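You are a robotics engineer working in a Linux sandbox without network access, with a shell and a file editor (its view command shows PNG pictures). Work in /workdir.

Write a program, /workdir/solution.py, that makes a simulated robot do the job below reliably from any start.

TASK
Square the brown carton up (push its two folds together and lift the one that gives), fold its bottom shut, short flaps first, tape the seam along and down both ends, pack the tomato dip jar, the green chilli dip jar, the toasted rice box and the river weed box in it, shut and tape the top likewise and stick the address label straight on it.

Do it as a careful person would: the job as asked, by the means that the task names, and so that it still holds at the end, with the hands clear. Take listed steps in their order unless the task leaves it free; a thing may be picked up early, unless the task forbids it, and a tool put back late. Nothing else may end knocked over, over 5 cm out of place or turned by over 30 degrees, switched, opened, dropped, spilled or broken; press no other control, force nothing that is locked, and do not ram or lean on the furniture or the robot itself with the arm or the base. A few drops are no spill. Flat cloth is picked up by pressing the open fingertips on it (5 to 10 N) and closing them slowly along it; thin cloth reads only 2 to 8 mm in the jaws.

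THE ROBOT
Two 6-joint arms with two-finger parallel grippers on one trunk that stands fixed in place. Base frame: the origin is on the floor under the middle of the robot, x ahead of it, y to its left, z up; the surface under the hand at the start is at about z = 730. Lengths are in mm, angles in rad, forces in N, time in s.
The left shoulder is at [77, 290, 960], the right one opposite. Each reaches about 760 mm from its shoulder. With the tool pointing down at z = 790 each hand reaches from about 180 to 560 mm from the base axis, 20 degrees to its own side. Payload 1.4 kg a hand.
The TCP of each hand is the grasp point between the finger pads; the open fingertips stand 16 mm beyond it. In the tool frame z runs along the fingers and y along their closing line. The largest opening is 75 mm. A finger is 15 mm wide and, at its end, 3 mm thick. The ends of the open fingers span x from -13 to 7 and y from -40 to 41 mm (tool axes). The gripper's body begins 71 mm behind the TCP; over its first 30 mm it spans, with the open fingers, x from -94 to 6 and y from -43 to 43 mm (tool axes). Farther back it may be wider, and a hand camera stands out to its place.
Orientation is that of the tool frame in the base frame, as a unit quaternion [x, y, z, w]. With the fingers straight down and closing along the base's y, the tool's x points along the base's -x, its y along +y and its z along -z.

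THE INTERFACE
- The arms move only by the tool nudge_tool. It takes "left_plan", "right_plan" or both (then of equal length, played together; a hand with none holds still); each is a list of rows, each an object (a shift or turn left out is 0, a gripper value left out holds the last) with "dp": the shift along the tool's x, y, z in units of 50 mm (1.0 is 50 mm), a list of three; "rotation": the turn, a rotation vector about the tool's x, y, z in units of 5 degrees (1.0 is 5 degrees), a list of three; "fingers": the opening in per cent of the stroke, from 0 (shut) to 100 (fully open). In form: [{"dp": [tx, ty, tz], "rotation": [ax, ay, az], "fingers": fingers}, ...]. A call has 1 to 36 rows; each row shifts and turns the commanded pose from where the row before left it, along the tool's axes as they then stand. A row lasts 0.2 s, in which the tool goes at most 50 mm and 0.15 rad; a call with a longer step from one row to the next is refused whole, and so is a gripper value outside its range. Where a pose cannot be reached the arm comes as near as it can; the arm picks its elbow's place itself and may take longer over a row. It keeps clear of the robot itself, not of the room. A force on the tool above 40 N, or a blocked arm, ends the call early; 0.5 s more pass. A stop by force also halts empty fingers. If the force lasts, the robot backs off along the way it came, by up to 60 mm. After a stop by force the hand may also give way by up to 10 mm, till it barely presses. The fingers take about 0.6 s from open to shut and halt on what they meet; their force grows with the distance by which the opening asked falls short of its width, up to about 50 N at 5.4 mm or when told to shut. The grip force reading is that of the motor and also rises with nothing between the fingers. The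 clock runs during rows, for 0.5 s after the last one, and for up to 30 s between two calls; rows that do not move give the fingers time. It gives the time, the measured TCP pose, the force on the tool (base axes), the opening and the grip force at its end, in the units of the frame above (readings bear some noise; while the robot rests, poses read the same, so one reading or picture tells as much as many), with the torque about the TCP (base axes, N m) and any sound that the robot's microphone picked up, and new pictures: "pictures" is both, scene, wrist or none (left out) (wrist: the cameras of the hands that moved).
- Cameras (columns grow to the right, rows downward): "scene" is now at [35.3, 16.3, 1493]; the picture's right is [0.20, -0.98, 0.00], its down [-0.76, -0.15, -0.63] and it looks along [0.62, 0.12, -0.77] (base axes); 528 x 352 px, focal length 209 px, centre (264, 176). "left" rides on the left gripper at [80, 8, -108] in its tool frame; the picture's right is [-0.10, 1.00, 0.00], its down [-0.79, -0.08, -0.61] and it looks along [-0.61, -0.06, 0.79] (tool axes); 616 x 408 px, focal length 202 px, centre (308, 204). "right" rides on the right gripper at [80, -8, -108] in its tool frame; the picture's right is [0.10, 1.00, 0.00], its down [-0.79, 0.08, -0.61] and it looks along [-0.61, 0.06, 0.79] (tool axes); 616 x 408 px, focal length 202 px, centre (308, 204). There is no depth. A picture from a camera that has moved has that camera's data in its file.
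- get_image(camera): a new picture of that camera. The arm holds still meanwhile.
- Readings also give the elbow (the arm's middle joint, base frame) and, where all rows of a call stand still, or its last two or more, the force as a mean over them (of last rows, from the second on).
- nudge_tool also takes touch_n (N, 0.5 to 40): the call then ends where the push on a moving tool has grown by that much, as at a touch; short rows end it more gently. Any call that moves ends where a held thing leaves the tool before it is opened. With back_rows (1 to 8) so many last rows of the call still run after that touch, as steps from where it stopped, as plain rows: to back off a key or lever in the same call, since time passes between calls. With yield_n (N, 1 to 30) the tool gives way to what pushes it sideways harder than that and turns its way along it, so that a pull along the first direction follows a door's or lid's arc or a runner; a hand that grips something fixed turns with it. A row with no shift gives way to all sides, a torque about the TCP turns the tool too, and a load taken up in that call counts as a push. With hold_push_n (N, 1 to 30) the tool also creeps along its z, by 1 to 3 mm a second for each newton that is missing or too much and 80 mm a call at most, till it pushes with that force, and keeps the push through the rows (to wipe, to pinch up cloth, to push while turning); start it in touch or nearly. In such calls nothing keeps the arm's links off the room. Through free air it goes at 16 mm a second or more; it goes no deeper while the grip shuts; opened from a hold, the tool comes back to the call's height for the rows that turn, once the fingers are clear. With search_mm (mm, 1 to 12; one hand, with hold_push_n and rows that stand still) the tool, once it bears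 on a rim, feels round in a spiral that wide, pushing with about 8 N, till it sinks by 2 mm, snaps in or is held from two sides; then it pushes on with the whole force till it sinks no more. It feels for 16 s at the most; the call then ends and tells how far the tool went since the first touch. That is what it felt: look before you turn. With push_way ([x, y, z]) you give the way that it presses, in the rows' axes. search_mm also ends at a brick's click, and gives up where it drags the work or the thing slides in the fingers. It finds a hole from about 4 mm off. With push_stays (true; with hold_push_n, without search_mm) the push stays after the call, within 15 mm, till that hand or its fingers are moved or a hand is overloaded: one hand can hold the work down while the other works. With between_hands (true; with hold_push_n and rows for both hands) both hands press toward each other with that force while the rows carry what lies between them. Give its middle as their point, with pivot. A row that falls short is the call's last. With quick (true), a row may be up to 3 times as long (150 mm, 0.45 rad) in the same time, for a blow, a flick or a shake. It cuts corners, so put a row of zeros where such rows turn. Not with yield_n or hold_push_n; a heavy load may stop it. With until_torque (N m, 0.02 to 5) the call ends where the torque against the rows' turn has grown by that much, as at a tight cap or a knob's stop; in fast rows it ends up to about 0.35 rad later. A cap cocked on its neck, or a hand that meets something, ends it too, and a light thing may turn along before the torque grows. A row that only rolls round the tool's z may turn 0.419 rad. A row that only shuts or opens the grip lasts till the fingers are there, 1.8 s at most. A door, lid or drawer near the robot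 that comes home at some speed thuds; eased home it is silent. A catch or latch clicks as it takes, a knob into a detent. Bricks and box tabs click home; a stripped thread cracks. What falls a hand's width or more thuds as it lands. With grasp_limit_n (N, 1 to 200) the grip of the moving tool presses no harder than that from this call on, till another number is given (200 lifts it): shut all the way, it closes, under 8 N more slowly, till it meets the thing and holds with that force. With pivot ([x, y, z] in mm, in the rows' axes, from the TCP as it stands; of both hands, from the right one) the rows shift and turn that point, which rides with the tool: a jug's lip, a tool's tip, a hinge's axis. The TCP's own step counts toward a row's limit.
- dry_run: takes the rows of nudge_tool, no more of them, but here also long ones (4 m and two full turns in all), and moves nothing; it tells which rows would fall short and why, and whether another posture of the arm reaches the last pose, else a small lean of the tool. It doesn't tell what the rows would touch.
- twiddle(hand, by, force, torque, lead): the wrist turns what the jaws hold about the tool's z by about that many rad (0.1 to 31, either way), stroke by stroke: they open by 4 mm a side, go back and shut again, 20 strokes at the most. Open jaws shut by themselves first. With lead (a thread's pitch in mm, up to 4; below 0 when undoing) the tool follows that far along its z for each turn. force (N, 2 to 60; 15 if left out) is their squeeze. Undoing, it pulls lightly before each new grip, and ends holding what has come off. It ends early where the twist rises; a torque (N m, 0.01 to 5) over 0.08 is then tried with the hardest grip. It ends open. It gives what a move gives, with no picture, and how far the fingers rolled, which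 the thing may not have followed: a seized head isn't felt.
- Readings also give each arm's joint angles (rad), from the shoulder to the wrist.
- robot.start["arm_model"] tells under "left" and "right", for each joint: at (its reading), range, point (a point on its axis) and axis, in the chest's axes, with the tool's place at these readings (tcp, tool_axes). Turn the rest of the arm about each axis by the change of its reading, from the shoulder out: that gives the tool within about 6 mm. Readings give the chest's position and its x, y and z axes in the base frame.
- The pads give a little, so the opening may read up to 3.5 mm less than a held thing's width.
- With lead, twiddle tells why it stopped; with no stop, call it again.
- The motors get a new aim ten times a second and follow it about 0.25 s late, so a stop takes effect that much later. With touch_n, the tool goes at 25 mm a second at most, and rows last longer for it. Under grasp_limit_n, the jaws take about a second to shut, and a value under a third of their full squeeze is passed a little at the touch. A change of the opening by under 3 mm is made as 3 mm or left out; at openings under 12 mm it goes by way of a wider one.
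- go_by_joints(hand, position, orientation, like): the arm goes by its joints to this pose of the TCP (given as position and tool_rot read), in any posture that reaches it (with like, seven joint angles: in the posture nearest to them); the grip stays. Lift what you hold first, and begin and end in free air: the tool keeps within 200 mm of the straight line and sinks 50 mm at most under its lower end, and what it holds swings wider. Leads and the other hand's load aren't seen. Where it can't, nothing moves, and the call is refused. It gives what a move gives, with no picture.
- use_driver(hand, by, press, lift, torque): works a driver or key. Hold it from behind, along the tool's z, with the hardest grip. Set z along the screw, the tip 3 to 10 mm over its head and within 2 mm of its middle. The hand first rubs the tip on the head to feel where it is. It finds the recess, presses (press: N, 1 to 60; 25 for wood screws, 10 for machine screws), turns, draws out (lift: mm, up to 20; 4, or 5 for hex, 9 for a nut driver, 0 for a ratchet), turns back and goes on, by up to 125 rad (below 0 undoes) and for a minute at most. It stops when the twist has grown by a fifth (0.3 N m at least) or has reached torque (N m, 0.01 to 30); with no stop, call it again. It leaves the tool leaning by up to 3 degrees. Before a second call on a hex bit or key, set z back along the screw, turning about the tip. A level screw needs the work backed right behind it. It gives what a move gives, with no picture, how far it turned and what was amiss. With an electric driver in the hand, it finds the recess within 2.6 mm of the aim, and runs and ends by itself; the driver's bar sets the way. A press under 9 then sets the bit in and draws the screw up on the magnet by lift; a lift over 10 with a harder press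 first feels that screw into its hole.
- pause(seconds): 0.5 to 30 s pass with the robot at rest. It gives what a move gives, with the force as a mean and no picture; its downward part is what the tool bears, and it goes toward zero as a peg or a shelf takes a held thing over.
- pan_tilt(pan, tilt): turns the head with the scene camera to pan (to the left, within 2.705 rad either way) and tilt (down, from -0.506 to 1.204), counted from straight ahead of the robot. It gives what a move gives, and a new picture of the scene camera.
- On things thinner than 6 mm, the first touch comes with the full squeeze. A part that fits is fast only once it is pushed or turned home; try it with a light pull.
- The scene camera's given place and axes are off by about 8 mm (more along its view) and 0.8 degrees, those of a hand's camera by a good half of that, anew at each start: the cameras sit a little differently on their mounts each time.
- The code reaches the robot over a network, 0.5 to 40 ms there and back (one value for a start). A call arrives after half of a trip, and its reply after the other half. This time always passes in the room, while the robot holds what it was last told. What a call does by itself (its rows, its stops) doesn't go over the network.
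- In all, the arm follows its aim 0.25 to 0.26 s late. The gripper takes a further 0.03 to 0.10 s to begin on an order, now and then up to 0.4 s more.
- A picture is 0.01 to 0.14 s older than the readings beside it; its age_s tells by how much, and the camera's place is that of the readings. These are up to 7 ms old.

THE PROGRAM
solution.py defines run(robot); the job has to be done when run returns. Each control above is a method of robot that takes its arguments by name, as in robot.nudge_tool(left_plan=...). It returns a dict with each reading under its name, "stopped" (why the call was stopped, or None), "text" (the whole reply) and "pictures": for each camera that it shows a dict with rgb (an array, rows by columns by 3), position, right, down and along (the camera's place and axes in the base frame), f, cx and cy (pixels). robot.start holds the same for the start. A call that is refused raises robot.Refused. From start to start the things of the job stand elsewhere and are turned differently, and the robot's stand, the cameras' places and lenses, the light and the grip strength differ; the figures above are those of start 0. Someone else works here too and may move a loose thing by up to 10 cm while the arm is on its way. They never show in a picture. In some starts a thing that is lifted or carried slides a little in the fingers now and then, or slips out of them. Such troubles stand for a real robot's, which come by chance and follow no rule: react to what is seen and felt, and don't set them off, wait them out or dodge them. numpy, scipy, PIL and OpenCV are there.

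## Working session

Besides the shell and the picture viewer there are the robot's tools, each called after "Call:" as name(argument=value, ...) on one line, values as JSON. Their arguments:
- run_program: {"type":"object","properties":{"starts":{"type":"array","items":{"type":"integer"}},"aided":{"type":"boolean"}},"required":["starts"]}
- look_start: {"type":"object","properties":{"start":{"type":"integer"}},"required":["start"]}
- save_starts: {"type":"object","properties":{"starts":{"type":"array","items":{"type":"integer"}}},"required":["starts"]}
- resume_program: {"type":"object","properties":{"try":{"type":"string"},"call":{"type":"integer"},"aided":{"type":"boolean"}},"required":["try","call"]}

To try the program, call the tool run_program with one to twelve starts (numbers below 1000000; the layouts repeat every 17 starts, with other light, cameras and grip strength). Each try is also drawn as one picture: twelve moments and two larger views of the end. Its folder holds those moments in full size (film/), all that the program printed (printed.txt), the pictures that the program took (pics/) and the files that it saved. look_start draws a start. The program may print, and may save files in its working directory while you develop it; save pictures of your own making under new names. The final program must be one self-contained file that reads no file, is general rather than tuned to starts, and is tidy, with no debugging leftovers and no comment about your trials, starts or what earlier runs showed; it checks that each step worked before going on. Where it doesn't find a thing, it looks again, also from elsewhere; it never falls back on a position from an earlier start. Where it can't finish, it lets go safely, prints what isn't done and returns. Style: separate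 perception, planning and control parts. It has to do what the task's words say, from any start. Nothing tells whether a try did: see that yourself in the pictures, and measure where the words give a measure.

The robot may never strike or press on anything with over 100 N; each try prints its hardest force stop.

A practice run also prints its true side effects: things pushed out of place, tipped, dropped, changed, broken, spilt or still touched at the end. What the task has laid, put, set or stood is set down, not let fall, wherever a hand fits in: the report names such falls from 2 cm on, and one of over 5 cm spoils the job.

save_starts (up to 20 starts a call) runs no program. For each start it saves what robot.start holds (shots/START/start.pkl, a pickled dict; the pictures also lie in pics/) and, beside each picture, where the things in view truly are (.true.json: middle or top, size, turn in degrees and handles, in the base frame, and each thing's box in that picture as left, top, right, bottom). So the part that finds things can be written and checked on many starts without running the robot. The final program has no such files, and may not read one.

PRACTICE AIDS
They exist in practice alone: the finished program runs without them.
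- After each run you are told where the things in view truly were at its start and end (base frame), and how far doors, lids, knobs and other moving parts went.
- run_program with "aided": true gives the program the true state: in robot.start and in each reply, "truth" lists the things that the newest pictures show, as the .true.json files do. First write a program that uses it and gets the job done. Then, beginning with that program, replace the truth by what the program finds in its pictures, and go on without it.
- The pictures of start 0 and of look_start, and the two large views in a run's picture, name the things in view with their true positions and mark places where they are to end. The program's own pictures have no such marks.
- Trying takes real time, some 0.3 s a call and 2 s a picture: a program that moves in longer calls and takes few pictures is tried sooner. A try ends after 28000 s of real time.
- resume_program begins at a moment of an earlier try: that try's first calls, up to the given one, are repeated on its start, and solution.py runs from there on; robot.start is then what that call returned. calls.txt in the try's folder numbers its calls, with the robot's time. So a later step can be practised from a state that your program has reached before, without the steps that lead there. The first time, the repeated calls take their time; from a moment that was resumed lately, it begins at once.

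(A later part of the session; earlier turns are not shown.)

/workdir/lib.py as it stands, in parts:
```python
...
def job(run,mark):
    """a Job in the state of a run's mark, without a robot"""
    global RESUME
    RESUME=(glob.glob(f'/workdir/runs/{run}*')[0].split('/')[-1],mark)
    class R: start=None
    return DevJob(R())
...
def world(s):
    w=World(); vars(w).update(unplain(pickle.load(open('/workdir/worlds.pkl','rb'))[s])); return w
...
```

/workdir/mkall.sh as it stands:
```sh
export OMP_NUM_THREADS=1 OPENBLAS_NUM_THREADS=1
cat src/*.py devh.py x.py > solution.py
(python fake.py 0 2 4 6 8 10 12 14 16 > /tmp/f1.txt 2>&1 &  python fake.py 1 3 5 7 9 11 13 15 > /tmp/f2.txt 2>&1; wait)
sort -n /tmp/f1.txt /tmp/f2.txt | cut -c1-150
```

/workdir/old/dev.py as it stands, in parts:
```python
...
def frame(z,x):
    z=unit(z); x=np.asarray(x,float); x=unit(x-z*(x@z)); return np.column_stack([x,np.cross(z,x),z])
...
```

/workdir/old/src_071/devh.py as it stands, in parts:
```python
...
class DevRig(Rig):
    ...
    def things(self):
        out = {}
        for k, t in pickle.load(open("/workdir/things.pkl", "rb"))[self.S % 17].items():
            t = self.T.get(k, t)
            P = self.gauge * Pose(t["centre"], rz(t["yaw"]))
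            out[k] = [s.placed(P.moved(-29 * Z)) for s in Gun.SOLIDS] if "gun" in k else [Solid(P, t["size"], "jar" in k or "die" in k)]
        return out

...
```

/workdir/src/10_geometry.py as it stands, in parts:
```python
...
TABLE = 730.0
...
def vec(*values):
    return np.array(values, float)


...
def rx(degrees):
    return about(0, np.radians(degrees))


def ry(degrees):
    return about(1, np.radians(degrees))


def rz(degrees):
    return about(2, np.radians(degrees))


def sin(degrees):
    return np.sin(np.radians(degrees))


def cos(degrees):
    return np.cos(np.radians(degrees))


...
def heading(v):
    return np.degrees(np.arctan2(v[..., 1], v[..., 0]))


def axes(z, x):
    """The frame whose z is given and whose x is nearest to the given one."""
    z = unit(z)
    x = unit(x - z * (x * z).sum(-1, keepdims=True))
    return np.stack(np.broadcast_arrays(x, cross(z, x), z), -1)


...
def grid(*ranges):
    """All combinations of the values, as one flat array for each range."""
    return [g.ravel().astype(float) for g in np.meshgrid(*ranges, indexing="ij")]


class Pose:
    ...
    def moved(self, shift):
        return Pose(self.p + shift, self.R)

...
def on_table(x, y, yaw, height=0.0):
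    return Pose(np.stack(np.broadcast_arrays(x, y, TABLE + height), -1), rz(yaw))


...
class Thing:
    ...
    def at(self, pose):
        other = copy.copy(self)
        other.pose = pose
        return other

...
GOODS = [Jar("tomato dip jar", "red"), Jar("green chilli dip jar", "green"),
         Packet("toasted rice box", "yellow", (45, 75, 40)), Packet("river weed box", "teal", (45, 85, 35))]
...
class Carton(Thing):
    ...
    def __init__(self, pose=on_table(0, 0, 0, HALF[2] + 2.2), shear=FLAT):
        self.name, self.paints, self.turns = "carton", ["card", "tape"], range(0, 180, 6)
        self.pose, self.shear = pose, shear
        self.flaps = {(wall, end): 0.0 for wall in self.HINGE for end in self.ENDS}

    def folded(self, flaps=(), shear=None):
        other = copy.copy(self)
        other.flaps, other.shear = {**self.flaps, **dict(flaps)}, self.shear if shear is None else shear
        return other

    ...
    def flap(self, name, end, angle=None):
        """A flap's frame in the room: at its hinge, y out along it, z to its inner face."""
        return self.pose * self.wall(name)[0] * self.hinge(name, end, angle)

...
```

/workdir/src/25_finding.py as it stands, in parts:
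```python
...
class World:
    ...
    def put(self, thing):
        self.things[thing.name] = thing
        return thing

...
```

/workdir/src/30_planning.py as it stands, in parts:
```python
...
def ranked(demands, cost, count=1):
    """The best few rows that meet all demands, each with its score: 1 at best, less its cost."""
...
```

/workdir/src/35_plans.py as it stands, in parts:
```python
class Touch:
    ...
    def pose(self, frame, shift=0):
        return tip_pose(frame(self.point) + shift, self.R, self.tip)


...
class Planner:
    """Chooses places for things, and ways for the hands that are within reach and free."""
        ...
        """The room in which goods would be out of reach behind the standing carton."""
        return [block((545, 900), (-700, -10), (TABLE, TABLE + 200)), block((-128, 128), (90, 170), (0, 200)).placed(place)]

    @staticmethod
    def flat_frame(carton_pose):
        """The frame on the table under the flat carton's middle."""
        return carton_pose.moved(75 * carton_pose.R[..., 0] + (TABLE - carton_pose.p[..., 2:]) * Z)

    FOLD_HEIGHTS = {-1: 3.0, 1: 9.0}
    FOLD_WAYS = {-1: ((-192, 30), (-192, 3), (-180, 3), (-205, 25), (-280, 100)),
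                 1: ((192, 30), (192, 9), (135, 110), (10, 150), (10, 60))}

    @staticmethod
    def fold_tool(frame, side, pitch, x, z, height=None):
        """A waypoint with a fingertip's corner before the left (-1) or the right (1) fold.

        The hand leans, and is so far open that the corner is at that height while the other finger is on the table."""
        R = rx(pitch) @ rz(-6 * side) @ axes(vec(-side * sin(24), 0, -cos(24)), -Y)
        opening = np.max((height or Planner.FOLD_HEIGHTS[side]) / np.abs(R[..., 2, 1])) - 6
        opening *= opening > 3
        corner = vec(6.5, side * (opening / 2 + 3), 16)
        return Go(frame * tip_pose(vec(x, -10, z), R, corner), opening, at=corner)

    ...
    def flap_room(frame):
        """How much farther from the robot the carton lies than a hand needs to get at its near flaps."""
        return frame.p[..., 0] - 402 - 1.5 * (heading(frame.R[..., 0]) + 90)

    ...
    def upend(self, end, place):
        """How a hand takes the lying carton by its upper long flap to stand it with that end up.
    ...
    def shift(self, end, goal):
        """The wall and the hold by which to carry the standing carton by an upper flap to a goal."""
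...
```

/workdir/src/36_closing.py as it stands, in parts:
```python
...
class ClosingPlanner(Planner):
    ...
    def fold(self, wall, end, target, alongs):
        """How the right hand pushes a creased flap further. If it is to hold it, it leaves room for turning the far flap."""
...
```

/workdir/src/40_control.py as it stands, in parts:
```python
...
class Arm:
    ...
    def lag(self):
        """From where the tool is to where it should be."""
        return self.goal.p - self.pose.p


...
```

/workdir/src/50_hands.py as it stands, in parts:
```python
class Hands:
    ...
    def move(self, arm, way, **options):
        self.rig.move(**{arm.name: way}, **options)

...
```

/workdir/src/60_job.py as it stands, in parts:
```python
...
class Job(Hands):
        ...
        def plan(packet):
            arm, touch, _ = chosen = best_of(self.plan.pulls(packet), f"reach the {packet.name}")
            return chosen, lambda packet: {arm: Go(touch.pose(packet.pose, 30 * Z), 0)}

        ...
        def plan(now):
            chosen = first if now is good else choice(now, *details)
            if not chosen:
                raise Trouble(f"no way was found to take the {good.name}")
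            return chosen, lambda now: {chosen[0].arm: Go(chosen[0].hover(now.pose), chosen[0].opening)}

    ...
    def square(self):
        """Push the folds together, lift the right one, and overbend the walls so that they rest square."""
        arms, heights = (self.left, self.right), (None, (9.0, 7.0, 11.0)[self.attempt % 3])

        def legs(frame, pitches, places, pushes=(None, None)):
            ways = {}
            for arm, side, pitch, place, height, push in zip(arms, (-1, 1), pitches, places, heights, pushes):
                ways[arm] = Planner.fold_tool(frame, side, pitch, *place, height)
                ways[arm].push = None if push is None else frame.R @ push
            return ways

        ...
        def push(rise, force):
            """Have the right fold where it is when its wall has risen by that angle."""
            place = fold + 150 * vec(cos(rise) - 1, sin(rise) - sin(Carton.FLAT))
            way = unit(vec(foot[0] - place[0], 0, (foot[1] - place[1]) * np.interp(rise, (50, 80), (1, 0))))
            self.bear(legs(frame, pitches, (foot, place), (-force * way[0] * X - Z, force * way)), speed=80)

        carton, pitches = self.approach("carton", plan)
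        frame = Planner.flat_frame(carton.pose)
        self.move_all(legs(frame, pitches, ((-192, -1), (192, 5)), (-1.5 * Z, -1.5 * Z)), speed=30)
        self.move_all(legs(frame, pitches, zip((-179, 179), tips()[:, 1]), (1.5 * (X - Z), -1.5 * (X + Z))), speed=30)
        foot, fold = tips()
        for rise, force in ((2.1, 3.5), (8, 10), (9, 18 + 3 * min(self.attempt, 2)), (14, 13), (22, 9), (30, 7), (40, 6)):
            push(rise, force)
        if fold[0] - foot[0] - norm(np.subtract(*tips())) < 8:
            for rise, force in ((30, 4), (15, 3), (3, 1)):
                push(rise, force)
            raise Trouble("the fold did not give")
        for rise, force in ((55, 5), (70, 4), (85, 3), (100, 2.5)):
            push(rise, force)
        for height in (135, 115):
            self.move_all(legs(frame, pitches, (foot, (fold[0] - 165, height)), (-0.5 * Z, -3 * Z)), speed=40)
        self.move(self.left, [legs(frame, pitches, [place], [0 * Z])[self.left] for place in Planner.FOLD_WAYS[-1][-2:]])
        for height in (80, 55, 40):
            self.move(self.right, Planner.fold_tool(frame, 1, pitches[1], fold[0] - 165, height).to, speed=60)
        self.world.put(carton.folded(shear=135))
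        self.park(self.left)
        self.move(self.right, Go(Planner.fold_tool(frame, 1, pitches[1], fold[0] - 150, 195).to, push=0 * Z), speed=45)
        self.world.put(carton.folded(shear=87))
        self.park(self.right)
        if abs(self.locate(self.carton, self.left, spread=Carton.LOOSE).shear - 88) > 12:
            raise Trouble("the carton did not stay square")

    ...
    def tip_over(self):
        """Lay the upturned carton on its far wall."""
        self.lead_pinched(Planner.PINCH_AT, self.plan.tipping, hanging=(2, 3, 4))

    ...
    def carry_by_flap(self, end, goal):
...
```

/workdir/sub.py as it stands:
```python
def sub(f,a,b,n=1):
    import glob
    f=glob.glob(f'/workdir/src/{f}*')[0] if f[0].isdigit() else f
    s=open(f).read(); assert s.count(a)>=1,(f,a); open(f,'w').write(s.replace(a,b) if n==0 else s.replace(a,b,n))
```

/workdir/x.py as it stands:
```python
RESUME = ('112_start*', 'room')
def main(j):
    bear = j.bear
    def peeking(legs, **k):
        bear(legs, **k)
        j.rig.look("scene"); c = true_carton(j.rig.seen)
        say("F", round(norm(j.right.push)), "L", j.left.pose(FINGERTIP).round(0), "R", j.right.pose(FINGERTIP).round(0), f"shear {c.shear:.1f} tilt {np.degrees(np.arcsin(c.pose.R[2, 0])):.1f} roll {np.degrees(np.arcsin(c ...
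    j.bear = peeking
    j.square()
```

```bash
cd /workdir && sed -n '/^def search/,/^def right_way/p' src/25_finding.py; for d in runs/11[01]_start*; do grep -B3 "== square" $d/log.txt | grep find | cut -c1-200; done; sed -n 112,134p runs/111_start3/log.txt | cut -c1-200
```

```text
def search(view, thing, allowed, turns=None):
    """Seek a thing anywhere on the table, resting as it did. Returns the best fit, or None."""
    bodies = thing.bodies()
    anchor = (np.vstack(bodies) if isinstance(thing, Carton) else bodies[0]).mean(0)
    area = cv2.contourArea(cv2.convexHull(np.float32(np.vstack(bodies)[:, :2])))
    labels, places, guesses = np.zeros(view.rgb.shape[:2], np.int32), [], []
    for outline in patches(view, thing.paints[0], 1 + int(thing.PRINT * view.f / (view.pose.p[2] - anchor[2] + 60))):
        moments = cv2.moments(outline)
        if moments["m00"] > 10:
            place = view.at_height(vec(moments["m10"], moments["m01"]) / moments["m00"] + 0.5, anchor[2])
            if 0.12 < moments["m00"] * (norm(place - view.pose.p) / view.f) ** 2 / area < 8 and allowed(place):
                places.append(place)
                cv2.fillConvexPoly(labels, outline, len(places))
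    sizes = np.bincount(labels.ravel())
    for place in places:
        for turn in thing.turns if turns is None else turns:
            mask = silhouette(view, [(body - anchor) @ rz(turn).T + place for body in bodies])
            touched = np.unique(labels[mask])
            overlap = (mask & (labels > 0)).sum() / (mask.sum() + sizes[touched[touched > 0]].sum() + 1)
            guesses.append((overlap, thing.pose.turned(rz(turn), anchor).moved(place - anchor)))
    guesses.sort(key=lambda guess: -guess[0])
    fits = [Fit([view], thing.at(pose), leeway(15, 12), 30 if area > 2e4 else 14)
            for overlap, pose in guesses[:4] if overlap > max(0.15, 0.7 * guesses[0][0])]
    fits = [fit for fit in fits if fit.quality > 0.45 and fit.count > 7 and allowed(fit.thing.pose.p)]
    return max(fits, key=lambda fit: fit.quality, default=None)


def right_way_round(view, carton):
[181] find ['left'] carton [ 409. -173.  810.] yaw -92 Y[100.  -4.  -1.] sh 92 Fb=6 Ft=-5 Rt=7 Bt=-3 Lb=4 Lt=6 | moved [ -1. -29.  -1.] | TRUE None
[165] find ['left'] carton [ 440. -127.  808.] yaw -92 Y[100.  -3.  -1.] sh 92 Rt=4 Lb=4 | moved [  0. -35.  -2.] | TRUE None
[182] find ['left'] carton [406. -97. 810.] yaw -94 Y[100.  -8.  -1.] sh 90 Fb=3 Rb=4 Rt=5 Lb=4 | moved [ -3. -29.  -1.] | TRUE None
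[167] find ['left'] carton [ 396. -156.  809.] yaw 97 Y[-99. -12.   1.] sh 88 Ft=4 Lb=4 | moved [-12. -69.  -1.] | TRUE carton [ 401. -157.  808.] yaw -83 Y[99. 12.  0.] sh 90 
[142]      L [386.  18. 729.] lag[ 3. -3.  2.] p[  2. -16.  -1.] F[-2. 13.  2.] w0.0 J0.17@3 R [ 443. -354.  748.] lag[-2.  4.  6.] p[-2. 16. -1.] F[  3. -16.   1.] w15.5 J0.23@4
[143]      L [386.  18. 728.] lag[ 4. -3.  2.] p[  2. -18.  -1.] F[-2. 14.  2.] w0.0 J0.17@3 R [ 443. -354.  748.] lag[-2.  4.  7.] p[-2. 18. -1.] F[  3. -16.   1.] w15.5 J0.23@4
[144]      L [386.  18. 728.] lag[ 4. -3.  2.] p[  2. -16.  -1.] F[-3. 13.  3.] w0.0 J0.17@3 R [ 441. -354.  752.] lag[-0.  4.  7.] p[-2. 16. -1.] F[  0. -15.   2.] w15.5 J0.23@4
[145]      L [386.  18. 729.] lag[ 4. -3.  2.] p[  2. -14.  -1.] F[-2. 14.  2.] w0.0 J0.17@3 R [ 442. -353.  756.] lag[-1.  4.  8.] p[-2. 14. -1.] F[  3. -15.   0.] w15.5 J0.22@4
[146]      L [386.  18. 729.] lag[ 4. -3.  2.] p[  2. -13.  -1.] F[-2. 13.  1.] w0.0 J0.17@3 R [ 440. -352.  758.] lag[ 1.  4. 10.] p[-2. 13. -1.] F[  3. -13.  -0.] w15.8 J0.19@4
[147]      L [386.  18. 728.] lag[ 4. -3.  2.] p[  2. -11.  -1.] F[-2. 12.  2.] w0.0 J0.16@3 R [ 436. -350.  768.] lag[ 4.  5. 10.] p[-2. 11. -1.] F[ -0. -10.   1.] w16.0 J0.16@4
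[148]      L [387.  17. 729.] lag[ 3. -2.  1.] p[ 1. -9. -1.] F[-1.  8.  1.] w0.0 J0.13@3 R [ 437. -346.  779.] lag[3. 4. 9.] p[-1.  9. -2.] F[ 0. -8.  1.] w16.2 J0.13@4
[149]      L [388.  15. 730.] lag[ 2. -1.  1.] p[ 1. -7. -1.] F[-1.  7.  2.] w0.0 R [ 441. -335.  799.] lag[-2.  2.  8.] p[-1.  7. -2.] F[ 0. -8.  2.] w16.2
[150]      L [388.  15. 730.] lag[2. 0. 1.] p[ 1. -6. -1.] F[-2.  7.  3.] w0.0 R [ 439. -321.  822.] lag[-2.  3.  6.] p[-1.  6. -2.] F[ 2. -6.  3.] w16.4
[151]      L [388.  14. 730.] lag[2. 1. 0.] p[ 1. -5. -1.] F[-3.  5.  0.] w0.0 R [ 437. -288.  853.] lag[-4. -1.  1.] p[-1.  5. -2.] F[ 2. -5.  5.] w16.6
[152]      L [388.  14. 730.] lag[1. 1. 0.] p[ 1. -4. -1.] F[-2.  3.  1.] w0.0 R [ 430. -248.  874.] lag[-3. -7. -1.] p[-1.  4. -1.] F[ 2. -4.  2.] w16.8
[153]      L [389.  14. 731.] lag[ 1.  1. -0.] p[ 0. -3. -1.] F[-1.  3.  3.] w0.0 R [ 423. -207.  882.] lag[ -0. -10.  -1.] p[-0.  3. -0.] F[ 2. -2. -0.] w16.8
[154]      L [389.  14. 731.] lag[ 1.  1. -0.] p[ 0. -2. -1.] F[-0.  3.  0.] w0.0 R [ 421. -179.  878.] lag[-4.  0.  1.] p[-0.  2. -0.] F[ 2. -4.  0.] w16.6
[155]      L [390.  14. 731.] lag[-0.  1. -0.] p[-0. -0. -0.] F[0. 1. 1.] w0.0 R [ 425. -181.  873.] lag[ -6.  -8. -11.] p[-0. -0. -3.] F[-1.  0.  7.] w17.0
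[156]      L [390.  14. 731.] lag[-0.  1. -0.] p[-0. -0. -0.] F[0. 0. 2.] w0.0 R [ 425. -180.  850.] lag[-6. -9. -8.] p[-0. -0. -3.] F[1. 0. 4.] w17.0
[157]      L [376. 116. 826.] lag[-0.  2.  2.] w0.0
[158]      R [ 436. -176.  842.] lag[-17. -13. -35.] p[-0. -0. -3.] F[-1. -2. 15.] w17.2
[159]      R [ 445. -164.  844.] lag[-26. -25. -62.] p[-0. -0. -3.] F[-4. -4. 23.] w15.3 J0.16@4
[160]      R [ 450. -158.  841.] lag[-31. -31. -74.] p[-0. -0. -3.] F[-7. -5. 27.] w15.8 J0.21@4
[161]      L [239. 431. 983.] lag[-4.  1.  2.] w0.0
[163]      R [ 420. -201.  917.] lag[ 1. -2.  5.] w14.5
[164]      R [ 134. -568.  984.] lag[-2.  3.  1.] w14.5
[167] find ['left'] carton [ 396. -156.  809.] yaw 97 Y[-99. -12.   1.] sh 88 Ft=4 Lb=4 | moved [-12. -69.  -1.] | TRUE carton [ 401. -157.  808.] yaw -83 Y[99. 12.  0.] sh 90 
```

```bash
cd /workdir && for d in runs/110_start1 runs/110_start5 runs/111_start11; do grep -B15 "== square" $d/log.txt | head -11 | grep " R \[" | sed -E 's/L \[.*w0.0 //' | cut -c1-120; echo; done
```

```text
[164]      R [ 414. -377.  821.] lag[-1.  6.  4.] p[-0.  6. -2.] F[ 3. -7.  1.] w11.5
[165]      R [ 412. -346.  850.] lag[-0.  4.  1.] p[-0.  5. -2.] F[ 1. -6.  4.] w11.8
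[166]      R [ 412. -301.  873.] lag[-1. -6. -5.] p[-0.  4. -1.] F[ 3. -4.  3.] w12.1
[167]      R [ 411. -259.  881.] lag[-2. -9. -4.] p[-0.  3. -0.] F[ 3. -2.  2.] w12.1
[168]      R [ 409. -232.  874.] lag[-1.  2.  1.] p[-0.  2. -0.] F[ 1. -4.  1.] w11.8
[169]      R [ 407. -236.  872.] lag[ 2. -4. -9.] p[ 0. -0. -3.] F[-0.  0.  5.] w12.4
[170]      R [ 410. -235.  850.] lag[-1. -6. -7.] p[ 0. -0. -3.] F[1. 0. 5.] w12.4
[172]      R [ 409. -246.  815.] lag[-0.  2. -8.] p[ 0. -0. -3.] F[-1. -2.  8.] w12.1
[173]      R [ 408. -246.  815.] lag[  1.   2. -33.] p[ 0. -0. -3.] F[-1. -5. 17.] w12.4
[174]      R [ 407. -246.  816.] lag[  1.   2. -49.] p[ 0. -0. -3.] F[-2. -6. 23.] w12.4 J0.14@3

[148]      R [ 442. -328.  821.] lag[-1.  6.  5.] p[-0.  6. -2.] F[-0. -6.  1.] w15.6
[149]      R [ 442. -298.  851.] lag[-2.  5.  2.] p[-0.  5. -2.] F[ 0. -5.  3.] w15.6
[150]      R [ 442. -256.  872.] lag[-2. -2. -2.] p[-0.  4. -1.] F[ 1. -2.  0.] w16.0
[151]      R [ 441. -217.  881.] lag[-2. -3. -2.] p[-0.  3. -0.] F[ 1. -2.  1.] w16.0
[152]      R [ 441. -185.  879.] lag[-3.  4. -2.] p[-0.  2. -0.] F[ 2. -3.  1.] w15.8
[153]      R [ 439. -189.  873.] lag[ -1.  -3. -12.] p[-0. -0. -3.] F[-1. -0.  7.] w16.2
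[154]      R [ 445. -186.  850.] lag[-7. -6. -9.] p[-0. -0. -3.] F[1. 1. 6.] w16.2
[156]      R [ 439. -194.  816.] lag[ -1.   2. -11.] p[-0. -0. -3.] F[ 0. -2.  7.] w16.0
[157]      R [ 439. -193.  816.] lag[ -1.   1. -36.] p[-0. -0. -3.] F[-2. -5. 15.] w16.2
[158]      R [ 439. -193.  817.] lag[ -1.   1. -51.] p[-0. -0. -3.] F[-2. -7. 21.] w16.4 J0.14@3

[165]      R [ 403. -315.  814.] lag[ 0. 13. 11.] p[ 0.  6. -2.] F[-1. -6. -1.] w15.2 J0.13@4
[166]      R [ 406. -276.  847.] lag[-2.  3.  4.] p[ 0.  5. -2.] F[ 1. -6.  3.] w15.4
[167]      R [ 406. -233.  870.] lag[-2. -5. -1.] p[ 0.  4. -1.] F[-1. -3.  3.] w15.4
[168]      R [ 406. -191.  879.] lag[-2. -9. -2.] p[ 0.  3. -0.] F[ 2. -2.  3.] w15.6
[169]      R [ 404. -160.  874.] lag[-0. -0.  2.] p[ 0.  2. -0.] F[-1. -3.  1.] w15.4
[170]      R [ 408. -161.  872.] lag[ -4. -10. -11.] p[-0. -0. -3.] F[1. 1. 7.] w15.8
[171]      R [ 406. -161.  847.] lag[ -2. -11.  -7.] p[-0. -0. -3.] F[-0.  1.  4.] w15.8
[173]      R [ 401. -171.  818.] lag[  3.  -1. -12.] p[-0. -0. -3.] F[-1. -2.  7.] w15.6
[174]      R [ 403. -166.  819.] lag[  1.  -6. -39.] p[-0. -0. -3.] F[-2. -6. 18.] w15.8
[175]      R [ 405. -160.  821.] lag[ -1. -12. -55.] p[-0. -0. -3.] F[-3. -9. 24.] w16.1 J0.13@4
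```

```bash
cd /workdir && cat > /tmp/e.py <<'EOF'
from sub import sub
sub('10', 'range(0, 180, 6)\n        self.pose, self.shear', 'range(-90, 90, 6)\n        self.pose, self.shear')
sub('60', '(9.0, 7.0, 11.0)[self.attempt % 3]', '(None, 11.0, 8.5)[self.attempt % 3]')
sub('60', '''        for rise, force in ((2.1, 3.5), (8, 10), (9, 18 + 3 * min(self.attempt, 2)), (14, 13), (22, 9), (30, 7), (40, 6)):
            push(rise, force)
''', '''        more = 2 * min(self.attempt, 2)
        for rise, force in ((2.1, 3.5), (7, 10), (8, 13 + more), (14, 13), (22, 12), (30, 10 + more / 2), (40, 9 + more / 2)):
            push(rise, force)
''')
sub('60', '((55, 5), (70, 4), (85, 3), (100, 2.5))', '((55, 7), (70, 5), (85, 3.5), (100, 2.5))')
sub('60', '''        for height in (80, 55, 40):
            self.move(self.right, Planner.fold_tool(frame, 1, pitches[1], fold[0] - 165, height).to, speed=60)
        self.world.put(carton.folded(shear=135))
''', '''        for height in (80, 60, 40):
            if self.right.lag[2] > -25:
                self.move(self.right, Planner.fold_tool(frame, 1, pitches[1], fold[0] - 165, height).to, speed=60)
        carton = carton.at(carton.pose.moved(40 * frame.R[:, 0]))
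        self.world.put(carton.folded(shear=135))
''')
sub('35', '''    FOLD_HEIGHTS = {-1: 3.0, 1: 9.0}''', '''    FOLD_HEIGHTS, FOLD_LEANS = {-1: 3.0, 1: 9.6}, {-1: 30, 1: 24}''')
sub('35', '''        R = rx(pitch) @ rz(-6 * side) @ axes(vec(-side * sin(24), 0, -cos(24)), -Y)''',
 '''        R = rx(pitch) @ rz(-6 * side) @ ry(side * Planner.FOLD_LEANS[side]) @ axes(-Z, -Y)''')
sub('35', '''        return carton_pose.moved(75 * carton_pose.R[..., 0] + (TABLE - carton_pose.p[..., 2:]) * Z)''',
'''        return on_table(*carton_pose(75 * X)[:2], heading(carton_pose.R[:, 0]))''')
EOF
python - < /tmp/e.py; grep -n "flat_frame" src/*.py | grep -v "60_job" ; cat > /tmp/s.py <<'EOF'
from lib import *
print((ry(24) @ axes(-Z, -Y)).round(2)*100, axes(vec(-sin(24), 0, -cos(24)), -Y).round(2)*100)
j = job('111_start3', 'square')
c = j.carton
for n in [g.name for g in GOODS]: j.world.things.pop(n)
for y in (-90, -160, -230):
  for yaw in (-104, -90, -76):
    row = []
    for x in (380, 395, 410, 425, 440, 455, 480, 505):
        j.world.put(c.at(on_table(x, y, yaw, 78.5)))
        try:
            w, h, b, g = j.plan.upend('bottom', j.place); row.append(h.arm.name[0] + str(int(b)))
        except Trouble: row.append(' -- ')
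    print(y, yaw, row, flush=True)
EOF
time python - < /tmp/s.py
```

```text
src/35_plans.py:128:    def flat_frame(carton_pose):
src/35_plans.py:184:        start = self.flat_frame(carton.pose)
[[   0.  -91.  -41.]
 [-100.    0.    0.]
 [   0.   41.  -91.]] [[   0.  -91.  -41.]
 [-100.    0.    0.]
 [   0.   41.  -91.]]
-90 -104 ['r-35', 'r-28', 'r-28', 'r-35', 'r-35', 'l-35', 'l-35', 'l-35']
-90 -90 [' -- ', 'r-35', 'l-35', 'l-35', 'l-28', 'l-20', 'l-20', 'l-20']
-90 -76 [' -- ', 'l-35', 'l-35', 'l-35', 'l-35', 'l-28', 'l-20', 'l-20']
-160 -104 ['r-35', 'r-35', 'l-35', 'l-35', 'l-35', 'l-35', 'l-35', 'l-12']
-160 -90 [' -- ', 'l-35', 'l-35', 'l-35', 'l-28', 'l-20', 'l-20', 'l-20']
-160 -76 [' -- ', 'l-35', 'l-35', 'l-35', 'l-28', 'l-20', 'l-20', 'l-20']
-230 -104 ['r-35', 'l-35', 'l-28', 'l-20', 'l-20', 'l-20', 'l-12', 'l-12']
-230 -90 [' -- ', 'l-35', 'l-35', 'l-35', 'l-28', 'l-20', 'l-20', 'l-12']
-230 -76 [' -- ', 'l-35', 'l-35', 'l-35', 'l-28', 'l-20', 'l-20', 'l-20']
real	0m18.355s
user	0m18.482s
sys	0m0.060s
```

```bash
cd /workdir && cat > /tmp/e.py <<'EOF'
from sub import sub
sub('35', 'return frame.p[..., 0] - 402 - 1.5 * (heading(frame.R[..., 0]) + 90)', 'return frame.p[..., 0] - Planner.NEAREST - 18 - (heading(frame.R[..., 0]) + 90)')
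sub('35', 'self.flap_room(goals) > 6', 'self.flap_room(goals) > 8')
sub('35', '''    FOLD_HEIGHTS, FOLD_LEANS''', '''    NEAREST = 396
    FOLD_HEIGHTS, FOLD_LEANS''')
sub('35', 'along, slant, flip = grid((-30, 0, 30), range(-70, 71, 10), (0, 180))', 'along, slant, flip = grid(range(-60, 61, 30), range(-80, 81, 10), (0, 180))')
sub('60', '''                self.tip_over()
            else:''', '''                self.tip_over()
            elif self.carton.pose.p[0] < Planner.NEAREST:
                self.carry_by_flap(end, self.carton.pose.moved(45 * X))
            else:''')
EOF
python - < /tmp/e.py; cat > /tmp/s.py <<'EOF'
from lib import *
j = job('111_start3', 'square')
c = j.carton
for n in [g.name for g in GOODS]: j.world.things.pop(n)
for y in (-90, -160, -230):
  for yaw in (-104, -90, -76):
    row = []
    for x in (350, 380, 395):
        j.world.put(c.at(on_table(x, y, yaw, 78.5)))
        try:
            w, h = j.plan.shift('bottom', j.carton.pose.moved(45*X)); row.append((h.arm.name[0], w, int(h.pose.p[0]), (100*(j.carton.flap(w,'bottom')*h.pose).R[:,2]).round().tolist()))
        except Trouble: row.append(' -- ')
    print(y, yaw, row, flush=True)
EOF
time python - < /tmp/s.py; : > x.py; ./mkall.sh 2>&1 | cut -c1-200
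```

```text
-90 -104 [' -- ', ' -- ', ' -- ']
-90 -90 [' -- ', ' -- ', ' -- ']
-90 -76 [' -- ', ' -- ', ' -- ']
-160 -104 [' -- ', ' -- ', ' -- ']
-160 -90 [' -- ', ' -- ', ' -- ']
-160 -76 [' -- ', ' -- ', ' -- ']
-230 -104 [' -- ', ' -- ', ' -- ']
-230 -90 [' -- ', ' -- ', ' -- ']
-230 -76 [' -- ', ' -- ', ' -- ']
0 30s ok calls 581
1 27s ok calls 604
2 7s [152] !! tape1 Trouble('no way was found to turn the tape gun') tape:2963 take_gun:2949 approach:2431 approach:2946 <lambda>:2963 gun_turn_for:18
3 27s ok calls 630
4 24s ok calls 650
5 25s ok calls 624
6 25s ok calls 584
7 27s ok calls 601
8 22s ok calls 615
9 26s ok calls 593
10 31s ok calls 590
11 27s ok calls 620
12 32s ok calls 616
13 23s ok calls 615
14 30s ok calls 659
15 31s ok calls 614
16 27s ok calls 674
real	0m1.262s
user	0m1.415s
sys	0m0.048s
```

```bash
cd /workdir && cat > /tmp/e.py <<'EOF'
from sub import sub
sub('35', 'along, slant, flip = grid(range(-60, 61, 30), range(-80, 81, 10), (0, 180))', 'along, slant, flip = grid((-30, 0, 30), range(-70, 71, 10), (0, 180))')
sub('60', '''            elif self.carton.pose.p[0] < Planner.NEAREST:
                self.carry_by_flap(end, self.carton.pose.moved(45 * X))
''', '')
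sub('35', '''    NEAREST = 396
''', '')
sub('35', 'Planner.NEAREST - 18', '414')
sub('35', '(0, 180), (-12, -20, -28, -35))', '(0, 180), (-12, -20, -28, -35, -45, -55))')
sub('35', 'found = ranked([demand], -bend / 150 +', 'found = ranked([demand], (bend / 60) ** 2 / 1.5 +')
EOF
python - < /tmp/e.py; cat > /tmp/s.py <<'EOF'
from lib import *
j = job('111_start3', 'square')
c = j.carton
for n in [g.name for g in GOODS]: j.world.things.pop(n)
for y in (-90, -160, -230):
  for yaw in (-104, -90, -76):
    row = []
    for x in (350, 365, 380, 395, 410, 425, 440, 480):
        j.world.put(c.at(on_table(x, y, yaw, 78.5)))
        try:
            w, h, b, g = j.plan.upend('bottom', j.place); row.append(h.arm.name[0] + str(int(b)))
        except Trouble: row.append(' -- ')
    print(y, yaw, row, flush=True)
EOF
time python - < /tmp/s.py; sed -n '/^class Demand/,/^def route/p' src/30_planning.py | head -80
```

```text
-90 -104 ['l-55', 'l-55', 'l-55', 'l-45', 'l-45', 'l-45', 'l-55', 'l-35']
-90 -90 [' -- ', 'l-55', 'l-45', 'l-45', 'l-35', 'l-35', 'l-28', 'l-20']
-90 -76 ['l-55', 'l-55', 'l-55', 'l-45', 'l-35', 'l-35', 'l-35', 'l-20']
-160 -104 ['l-55', 'l-55', 'l-55', 'l-55', 'l-45', 'l-45', 'l-45', 'l-35']
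-160 -90 [' -- ', 'l-55', 'l-45', 'l-45', 'l-35', 'l-35', 'l-28', 'l-20']
-160 -76 ['l-55', 'l-55', 'l-55', 'l-45', 'l-35', 'l-35', 'l-28', 'l-20']
-230 -104 ['l-55', 'l-45', 'l-45', 'l-35', 'l-28', 'l-20', 'l-20', 'l-12']
-230 -90 [' -- ', 'l-55', 'l-45', 'l-45', 'l-35', 'l-35', 'l-28', 'l-20']
-230 -76 ['l-55', 'l-55', 'l-55', 'l-45', 'l-35', 'l-35', 'l-28', 'l-20']
class Demand:
    """Rows of tool poses that an arm has to reach, with so much room (mm) and so much play (rad)."""

    def __init__(self, space, poses, room=15.0, play=0.25):
        self.space, self.room = space, room
        self.q, margin = space.model.inverse(Pose.stack(poses, 1))
        self.suppleness = np.minimum(margin.min(1) / play, 1)
        self.suppleness[np.abs(np.diff(self.q, axis=1)).max((1, 2), initial=0) > 2.0] = -1

    def roominess(self, rows):
        return self.space.clearance(self.q[rows]).min(1) / self.room

    def merits(self):
        """How well each row is met: 1 at best, and not above 0 if it is not."""
        merit, reached = self.suppleness.copy(), np.nonzero(self.suppleness > 0)[0]
        for rows in np.split(reached, range(0, len(reached), 200))[1:]:
            merit[rows] = np.minimum(merit[rows], self.roominess(rows))
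        return merit


def ranked(demands, cost, count=1):
    """The best few rows that meet all demands, each with its score: 1 at best, less its cost."""
    merit = np.min([demand.suppleness for demand in demands], 0)
    cost = np.broadcast_to(cost, merit.shape)
    order = np.nonzero((merit > 0) & np.isfinite(cost))[0]
    order, best = order[np.argsort((cost - merit)[order], kind="stable")], []
    for first in range(0, len(order), 60):
        rows = order[first:first + 60]
        if len(best) == count and (merit - cost)[rows[0]] <= best[-1][1]:
            break
        for demand in demands:
            if len(rows):
                merit[rows] = np.minimum(merit[rows], demand.roominess(rows))
                rows = rows[merit[rows] > 0]
        best = sorted(best + list(zip(rows, (merit - cost)[rows])), key=lambda pair: -pair[1])[:count]
    return best


def best_of(options, what):
    """The rest of the option whose first item, its score, is the highest."""
    if not options:
        raise Trouble(f"no way was found to {what}")
    return max(options, key=lambda option: option[0])[1:]


def choose(what, demands, cost):
    return best_of([(score, row) for row, score in ranked(demands, cost)], what)[0]
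real	0m22.713s
user	0m22.842s
sys	0m0.064s
```

```bash
cd /workdir && cat > /tmp/e.py <<'EOF'
from sub import sub
sub('35', 'found = ranked([demand], (bend / 60) ** 2 / 1.5 + np.abs(along) / 300 + np.abs(slant) / 500, 120)', 'cost = np.interp(-bend, (0, 35, 55), (0, 0.23, 1.2)) + np.abs(along) / 300 + np.abs(slant) / 500\n            found = ranked([demand], cost, 120)')
EOF
python - < /tmp/e.py; cat src/37_taping.py src/63_taping.py
```

```text
class Stroke:
    """The way of the gun's roller over a shut end: up the right wall, along the seam and down the left wall.

    A step is: along the seam, height over it, the gun's tilt, the way of pressing (90 is down), and the force.
    The roller goes round the corners unloaded, since the soft arm would let it snap over them.
    At the end the gun tilts till its blade cuts the tape."""
    FORCE, WEIGHT = 5.5, 7.5

    def __init__(self, end, hold, tilt):
        self.end, self.hold, force, weight = end, hold, self.FORCE, self.WEIGHT
        self.waiting = ((-165, -45, -8, 0, 0),)
        self.first = ((-145, -60, -8, 0, 0), (-120.5, -60, -8, 0, 0), (-120.5, -60, -8, 0, force), (-120.5, -36, -8, 0, force),
                      (-120.5, -13, -8, 0, force), (-120.5, -13, -8, 0, 0), (-123, 24, -8, 0, 0), (-92, 24, -8, 90, 0),
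                      (-92, 13, -8, 90, 0), (-92, 13, -8, 90, weight), (-60, 13, -4, 90, weight), (-20, 13, 0, 90, weight))
        self.middle = ((20, 13, 18, 90, weight), (58, 13, 37, 90, weight), (80, 13, 48, 90, weight), (96, 13, 56, 90, weight),
                       (96, 14, 57, 90, 0), (124, 16, (57 + tilt) / 2, 90, 0), (124, -14, tilt, 180, 0))
        low = np.maximum(tilt - 8, 57)
        self.last = ((120.5, -14, tilt, 180, 0), (120.5, -14, tilt, 180, force), (120.5, -38, (tilt + low) / 2, 180, force),
                     (120.5, -62, low, 180, force), (120.5, -62, 45, 180, 4), (125, -62, 33, 180, 4), (125, -62, 33, 180, 0))
        self.leaving = ((160, -50, 35, 180, 0),)

    def poses(self, carton, steps):
        """The tool's poses at some steps."""
        seam, turns = carton.seam(self.end), [ry(step[2]) @ axes(Y, -Z) for step in steps]
        return [seam * Pose(vec(step[0], 0, step[1]) - R @ Gun.ROLLER, R) * self.hold.pose for step, R in zip(steps, turns)]


class TapingPlanner(ClosingPlanner):
    """Plans the work with the tape gun, which the right hand holds from behind."""
    HOLDING, LIGHT = 9.5, 2.0

    @staticmethod
    def gun_grips(along, yaw, pitch):
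        return Pose(np.stack(np.broadcast_arrays(along, -16.0, 27.0), -1), down(yaw, pitch))

    def gun_demand(self, poses):
        """The right hand takes up or lays down the gun."""
        space = self.space(self.right, 55, touch=[World.TOP], skip=["tape gun"], other=None)
        space.held = None
        return Demand(space, [poses.backed(70), poses, poses.moved(30 * Z)], 10, 0.15)

    def stroke(self, end):
        """The stroke that is within reach with a hold near the gun's weight, and its handle low under the left arm."""
        along, pitch, tilt = grid((-62, -76, -90), range(-8, -33, -6), (58, 66, 74, 82))
        strokes = Stroke(end, Hold(self.right, self.gun_grips(along, 180, pitch), 55, 70), tilt)
        poses = strokes.poses(self.world["carton"], strokes.waiting + strokes.first[::6] + strokes.middle[::2] + strokes.last[::3] + strokes.leaving)
        demand = Demand(self.space(self.right, 22, skip=["tape gun"], other=None), poses, 20, 0.25)
        row = choose("lead the tape gun", [demand], -along / 200 - pitch / 400 - tilt / 100)
        return Stroke(end, Hold(self.right, strokes.hold.pose[row], 55, 70), tilt[row])

    def takes_gun(self, hold):
        return bool(ranked([self.gun_demand(Pose.stack([self.world["tape gun"].pose * hold.pose]))], 0))

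    def gun_turn(self, goals, costs=0, demands=()):
        """A hold from ahead on the gun, and the one of some poses to which it is carried."""
        gun, options = self.world["tape gun"], []
        along, pitch = grid((-48, -60), (0, 15, 30, 45))
        grips, cost = self.gun_grips(along, 0, pitch), np.abs(pitch - 25) / 200 - along / 200
        for row, merit in ranked([self.gun_demand(gun.pose * grips)], cost, len(cost)):
            options += [(score + merit, Hold(self.right, grips[row], 55, 70), goals[i])
                        for i, score in ranked([self.gun_demand(goals * grips[row]), *demands], costs)]
        return best_of(options, "turn the tape gun")

    def gun_turn_for(self, hold):
        """How to turn the gun so that it can be taken with a hold from behind."""
        gun = self.world["tape gun"]
        dx, dy, yaw = grid(range(-90, 241, 30), range(-120, 91, 30), range(20, 91, 10))
        goals = Pose(gun.pose(Gun.BALANCE) + np.column_stack([dx, dy, 0 * dx]), rz(yaw)) * Pose(-Gun.BALANCE)
        gap = gun.gap([*self.world.solids("table", gun.name), self.work_room(self.place_of(self.world["carton"]))[0]], goals)
        inset = self.world.table.inset(goals[:, None](vec(Gun.ROLL, Gun.ROLLER, (-30, -3, 0)))).min(1)
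        cost = np.hypot(dx, dy) / 600 + yaw / 400 + np.maximum(0, 40 - gap) / 100 + np.maximum(0, 50 - inset) / 100
        return self.gun_turn(goals, np.where((gap > 8) & (inset > 15), cost, np.inf), [self.gun_demand(goals * hold.pose)])

    def beside_gun(self, what, touch, opening, cost, stroke, steps, presses):
        """The best of some touches of the left hand on a shut end, while the gun is at some steps.

        The robot keeps its arms apart by their commands, which lead the pressing hands by far."""
        carton, left, right = self.world["carton"].sealed(stroke.end), self.left, self.right
        seam, poses = carton.seam(stroke.end), stroke.poses(carton, steps)
        demands = [Demand(self.space(left, opening, touch=[carton], other=joined(right.balls(poses, 22))),
                          [touch.pose(seam, 25 * Z), touch.pose(seam)], 15, 0.2)]
        for press, least in presses:
            other = body_balls(right.model, right.model.inverse(right.model.leading(
                Pose.stack(poses), press, stroke.hold.pose.local(Gun.ROLLER)))[0], 22)
            leading = left.model.leading(touch.pose(seam), self.holding(press, least), touch.tip)
            demands.append(Demand(Space(left.model, 0, [], other=joined(other)), [leading], 55, 0.05))
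        strain = left.model.strain(left.model.lead(demands[0].q[:, 1], self.holding(press), touch.tip))[:, 0]
        row = choose(what, demands, cost + strain / 4 + 3 * np.maximum(0, strain - 1) + slipperiness(touch.R, -Z))
        return Touch(touch.point[row], touch.R[row], touch.tip[row])

    def shutting(self, stroke):
        """The left hand's fingertips astride the seam, where they hold both long flaps down."""
        seam = self.world["carton"].seam(stroke.end)
        along, lean = grid((55, 70, 85), range(20, 41, 4))
        R = seam.R @ axes(np.column_stack([-sin(lean), 0 * lean, -cos(lean)]), X)
        touch = Touch(np.column_stack([along, 0 * along, 0 * along]), R, np.tile((6.5, 0, 16), (len(R), 1)))
        presses = ((0 * X, self.HOLDING), (-Stroke.WEIGHT * Z, self.HOLDING))
        return self.beside_gun("hold the flaps shut", touch, 60, along / 500 - lean / 100, stroke, stroke.first[-1:], presses)

    def steadying(self, stroke):
        """A left fingertip on the shut end, which holds the carton against the roller on its left wall."""
        seam = self.world["carton"].seam(stroke.end)
        turns = aims(self.left, seam.p, range(10, 71, 10), range(-60, 61, 15))
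        turns = turns[slipperiness(turns, -Z) < 1.5]
        along, aside, row = grid((-25, 0, 25, 50), (-10, -30, -50), range(len(turns)))
        R = turns[row.astype(int)]
        touch = Touch(np.column_stack([along, aside, 0 * along]), R, foremost(R, -Z))
        presses = ((0 * X, self.LIGHT), (-Stroke.FORCE * seam.R[:, 0], self.LIGHT))
        return self.beside_gun("steady the carton", touch, 0, -aside / 200, stroke, stroke.last[::3], presses)

    @staticmethod
    def veering(seam, touch):
        """The roller's push on the left wall for each newton of it. It veers toward the steadying fingertip,
        lest the carton turn about that."""
        along, aside, _ = touch.point
        return seam.R @ vec(-1, np.clip(0.7 * aside / (Carton.HALF[0] - along), -0.45, 0.45), 0)

    def holding(self, press, least=HOLDING):
        """The left hand's force on the carton while the roller presses on it. The table bears the rest."""
        sideways = press * (1, 1, 0)
        return -np.interp(norm(sideways), (0, Stroke.FORCE), (least, self.HOLDING)) * Z - 0.72 * sideways

    # ---------------------------------------------------------------- taping

    def take_gun(self, plan):
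        """Pick the gun up. The plan gives a hold and anything else, and that is returned."""
        def approach(gun):
            hold, _ = chosen = plan()
            return chosen, lambda gun: {hold.arm: Go(hold.hover(gun.pose), hold.opening)}

        gun, (hold, rest) = self.approach("tape gun", approach)
        self.gun_home = self.gun_home or gun.pose
        self.pick(gun, hold)
        return rest

    def lay_gun(self, goal):
        self.locate(self.set_down(self.right, goal), self.right)

    def tape(self, end):
        """Shut the long flaps and tape them: up the right wall, along the seam and down the left wall."""
        plan, right = self.plan, self.right
        self.keep_in_place(end)
        stroke = plan.stroke(end)
        if not plan.takes_gun(stroke.hold):
            self.lay_gun(self.take_gun(lambda: plan.gun_turn_for(stroke.hold)))
        rest = self.take_gun(lambda: (stroke.hold, self.world["tape gun"].pose))
        stroke.hold = right.holds[1]
        self.go(right, stroke.poses(self.carton, stroke.waiting)[0])
        touch = self.shut_flaps(stroke)
        self.go(right, stroke.poses(self.carton, stroke.first)[0])
        self.rig.settle(right)
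        self.eyes.check_grip(right)
        self.lead_gun(stroke, touch)
        self.lay_gun(rest)
        self.check_tape(end)

    def check_tape(self, end):
        """See that the long flaps have stayed down, and that the seam and both tails show tape."""
        self.park(self.right)
        shut = self.eyes.find_among([self.carton.sealed(end), self.carton.relaxed()])
        if not shut or end not in shut.taped:
            raise Trouble(f"the {end} did not stay shut")
        seam, shares = shut.seam(end), [self.eyes.taped_share("scene", end, 0)]
        for arm, side in ((self.right, -1), (self.left, 1)) * bool(shares[0] > 0.92):
            self.go(arm, self.plan.lookouts(arm, seam((108 * side, 0, -30)), 1, (150, 240), 30, 1.2 * side * seam.R[:, 0])[0])
            shares.append(self.eyes.taped_share(arm.name, end, side))
            self.park(arm)
        if len(shares) < 3 or min(shares) < 0.7:
            raise Trouble(f"the tape on the {end} has a gap")

    def return_gun(self):
        def at_home():
            return self.gun_home is None or np.all(np.less(self.world["tape gun"].pose.gap(self.gun_home), (25, 0.25)))

        if not at_home():
            self.lay_gun(self.take_gun(lambda: self.plan.gun_turn(Pose.stack([self.gun_home]))))
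        if not at_home():
            raise Trouble("the tape gun is not in its place")

    def lead_gun(self, stroke, shutting):
        """The left hand holds the flaps shut till the tape does, and then the carton while its left wall is taped."""
        plan, left = self.plan, self.left
        self.roll(stroke, stroke.first, shutting, plan.HOLDING)
        self.lift_off(left, shutting)
        self.park(left)
        self.roll(stroke, stroke.middle)
        steadying, seam = plan.steadying(stroke), self.carton.seam(stroke.end)
        self.go(left, steadying.pose(seam, 25 * Z), 0)
        self.rig.settle(left, within=2)
        self.move(left, [steadying.pose(seam), Go(push=-plan.LIGHT * Z, at=steadying.tip)], speed=50)
        self.roll(stroke, stroke.last, steadying, plan.LIGHT)
        self.lift_off(left, steadying)
        self.park(left)
        self.roll(stroke, stroke.leaving)

    def roll(self, stroke, steps, touch=None, least=0):
        """Lead the gun's roller through some steps. The left hand, if it has a touch on the carton, bears the roller's push.

        If the carton gives way to the roller all the same, the rest of the stroke follows it."""
        arm, drag, given = self.right, 0.3, 0 * X
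        roller = stroke.hold.pose.local(Gun.ROLLER)
        for step in steps:
            angle, force = step[3:]
            inward, ahead = vec((cos(angle), 0, -sin(angle)), (sin(angle), 0, cos(angle))) @ self.carton.seam(stroke.end).R.T
            if not force:
                self.world.put(self.carton.at(self.carton.pose.moved(given)))
            press = force * (self.plan.veering(self.carton.seam(stroke.end), touch) if angle == 180 and force else inward)
            legs = {arm: Go(stroke.poses(self.carton, [step])[0], push=press + drag * (force > 0) * ahead, at=roller)}
            if touch:
                legs[self.left] = Go(push=self.plan.holding(press, least), at=touch.tip)
            self.bear(legs, speed=45)
            lag = arm.goal(roller) - arm.pose(roller)
            drag = np.clip(drag + 0.6 * (lag @ ahead) / arm.lead_of(ahead, roller), 0, 2)
            given = inward * (force > 0 and angle != 90) * np.interp(-lag @ inward, (2, 6, 50), (0, 9, 53))
            if norm(lag + given) > 28:
                raise Trouble("the roller left its way")
```

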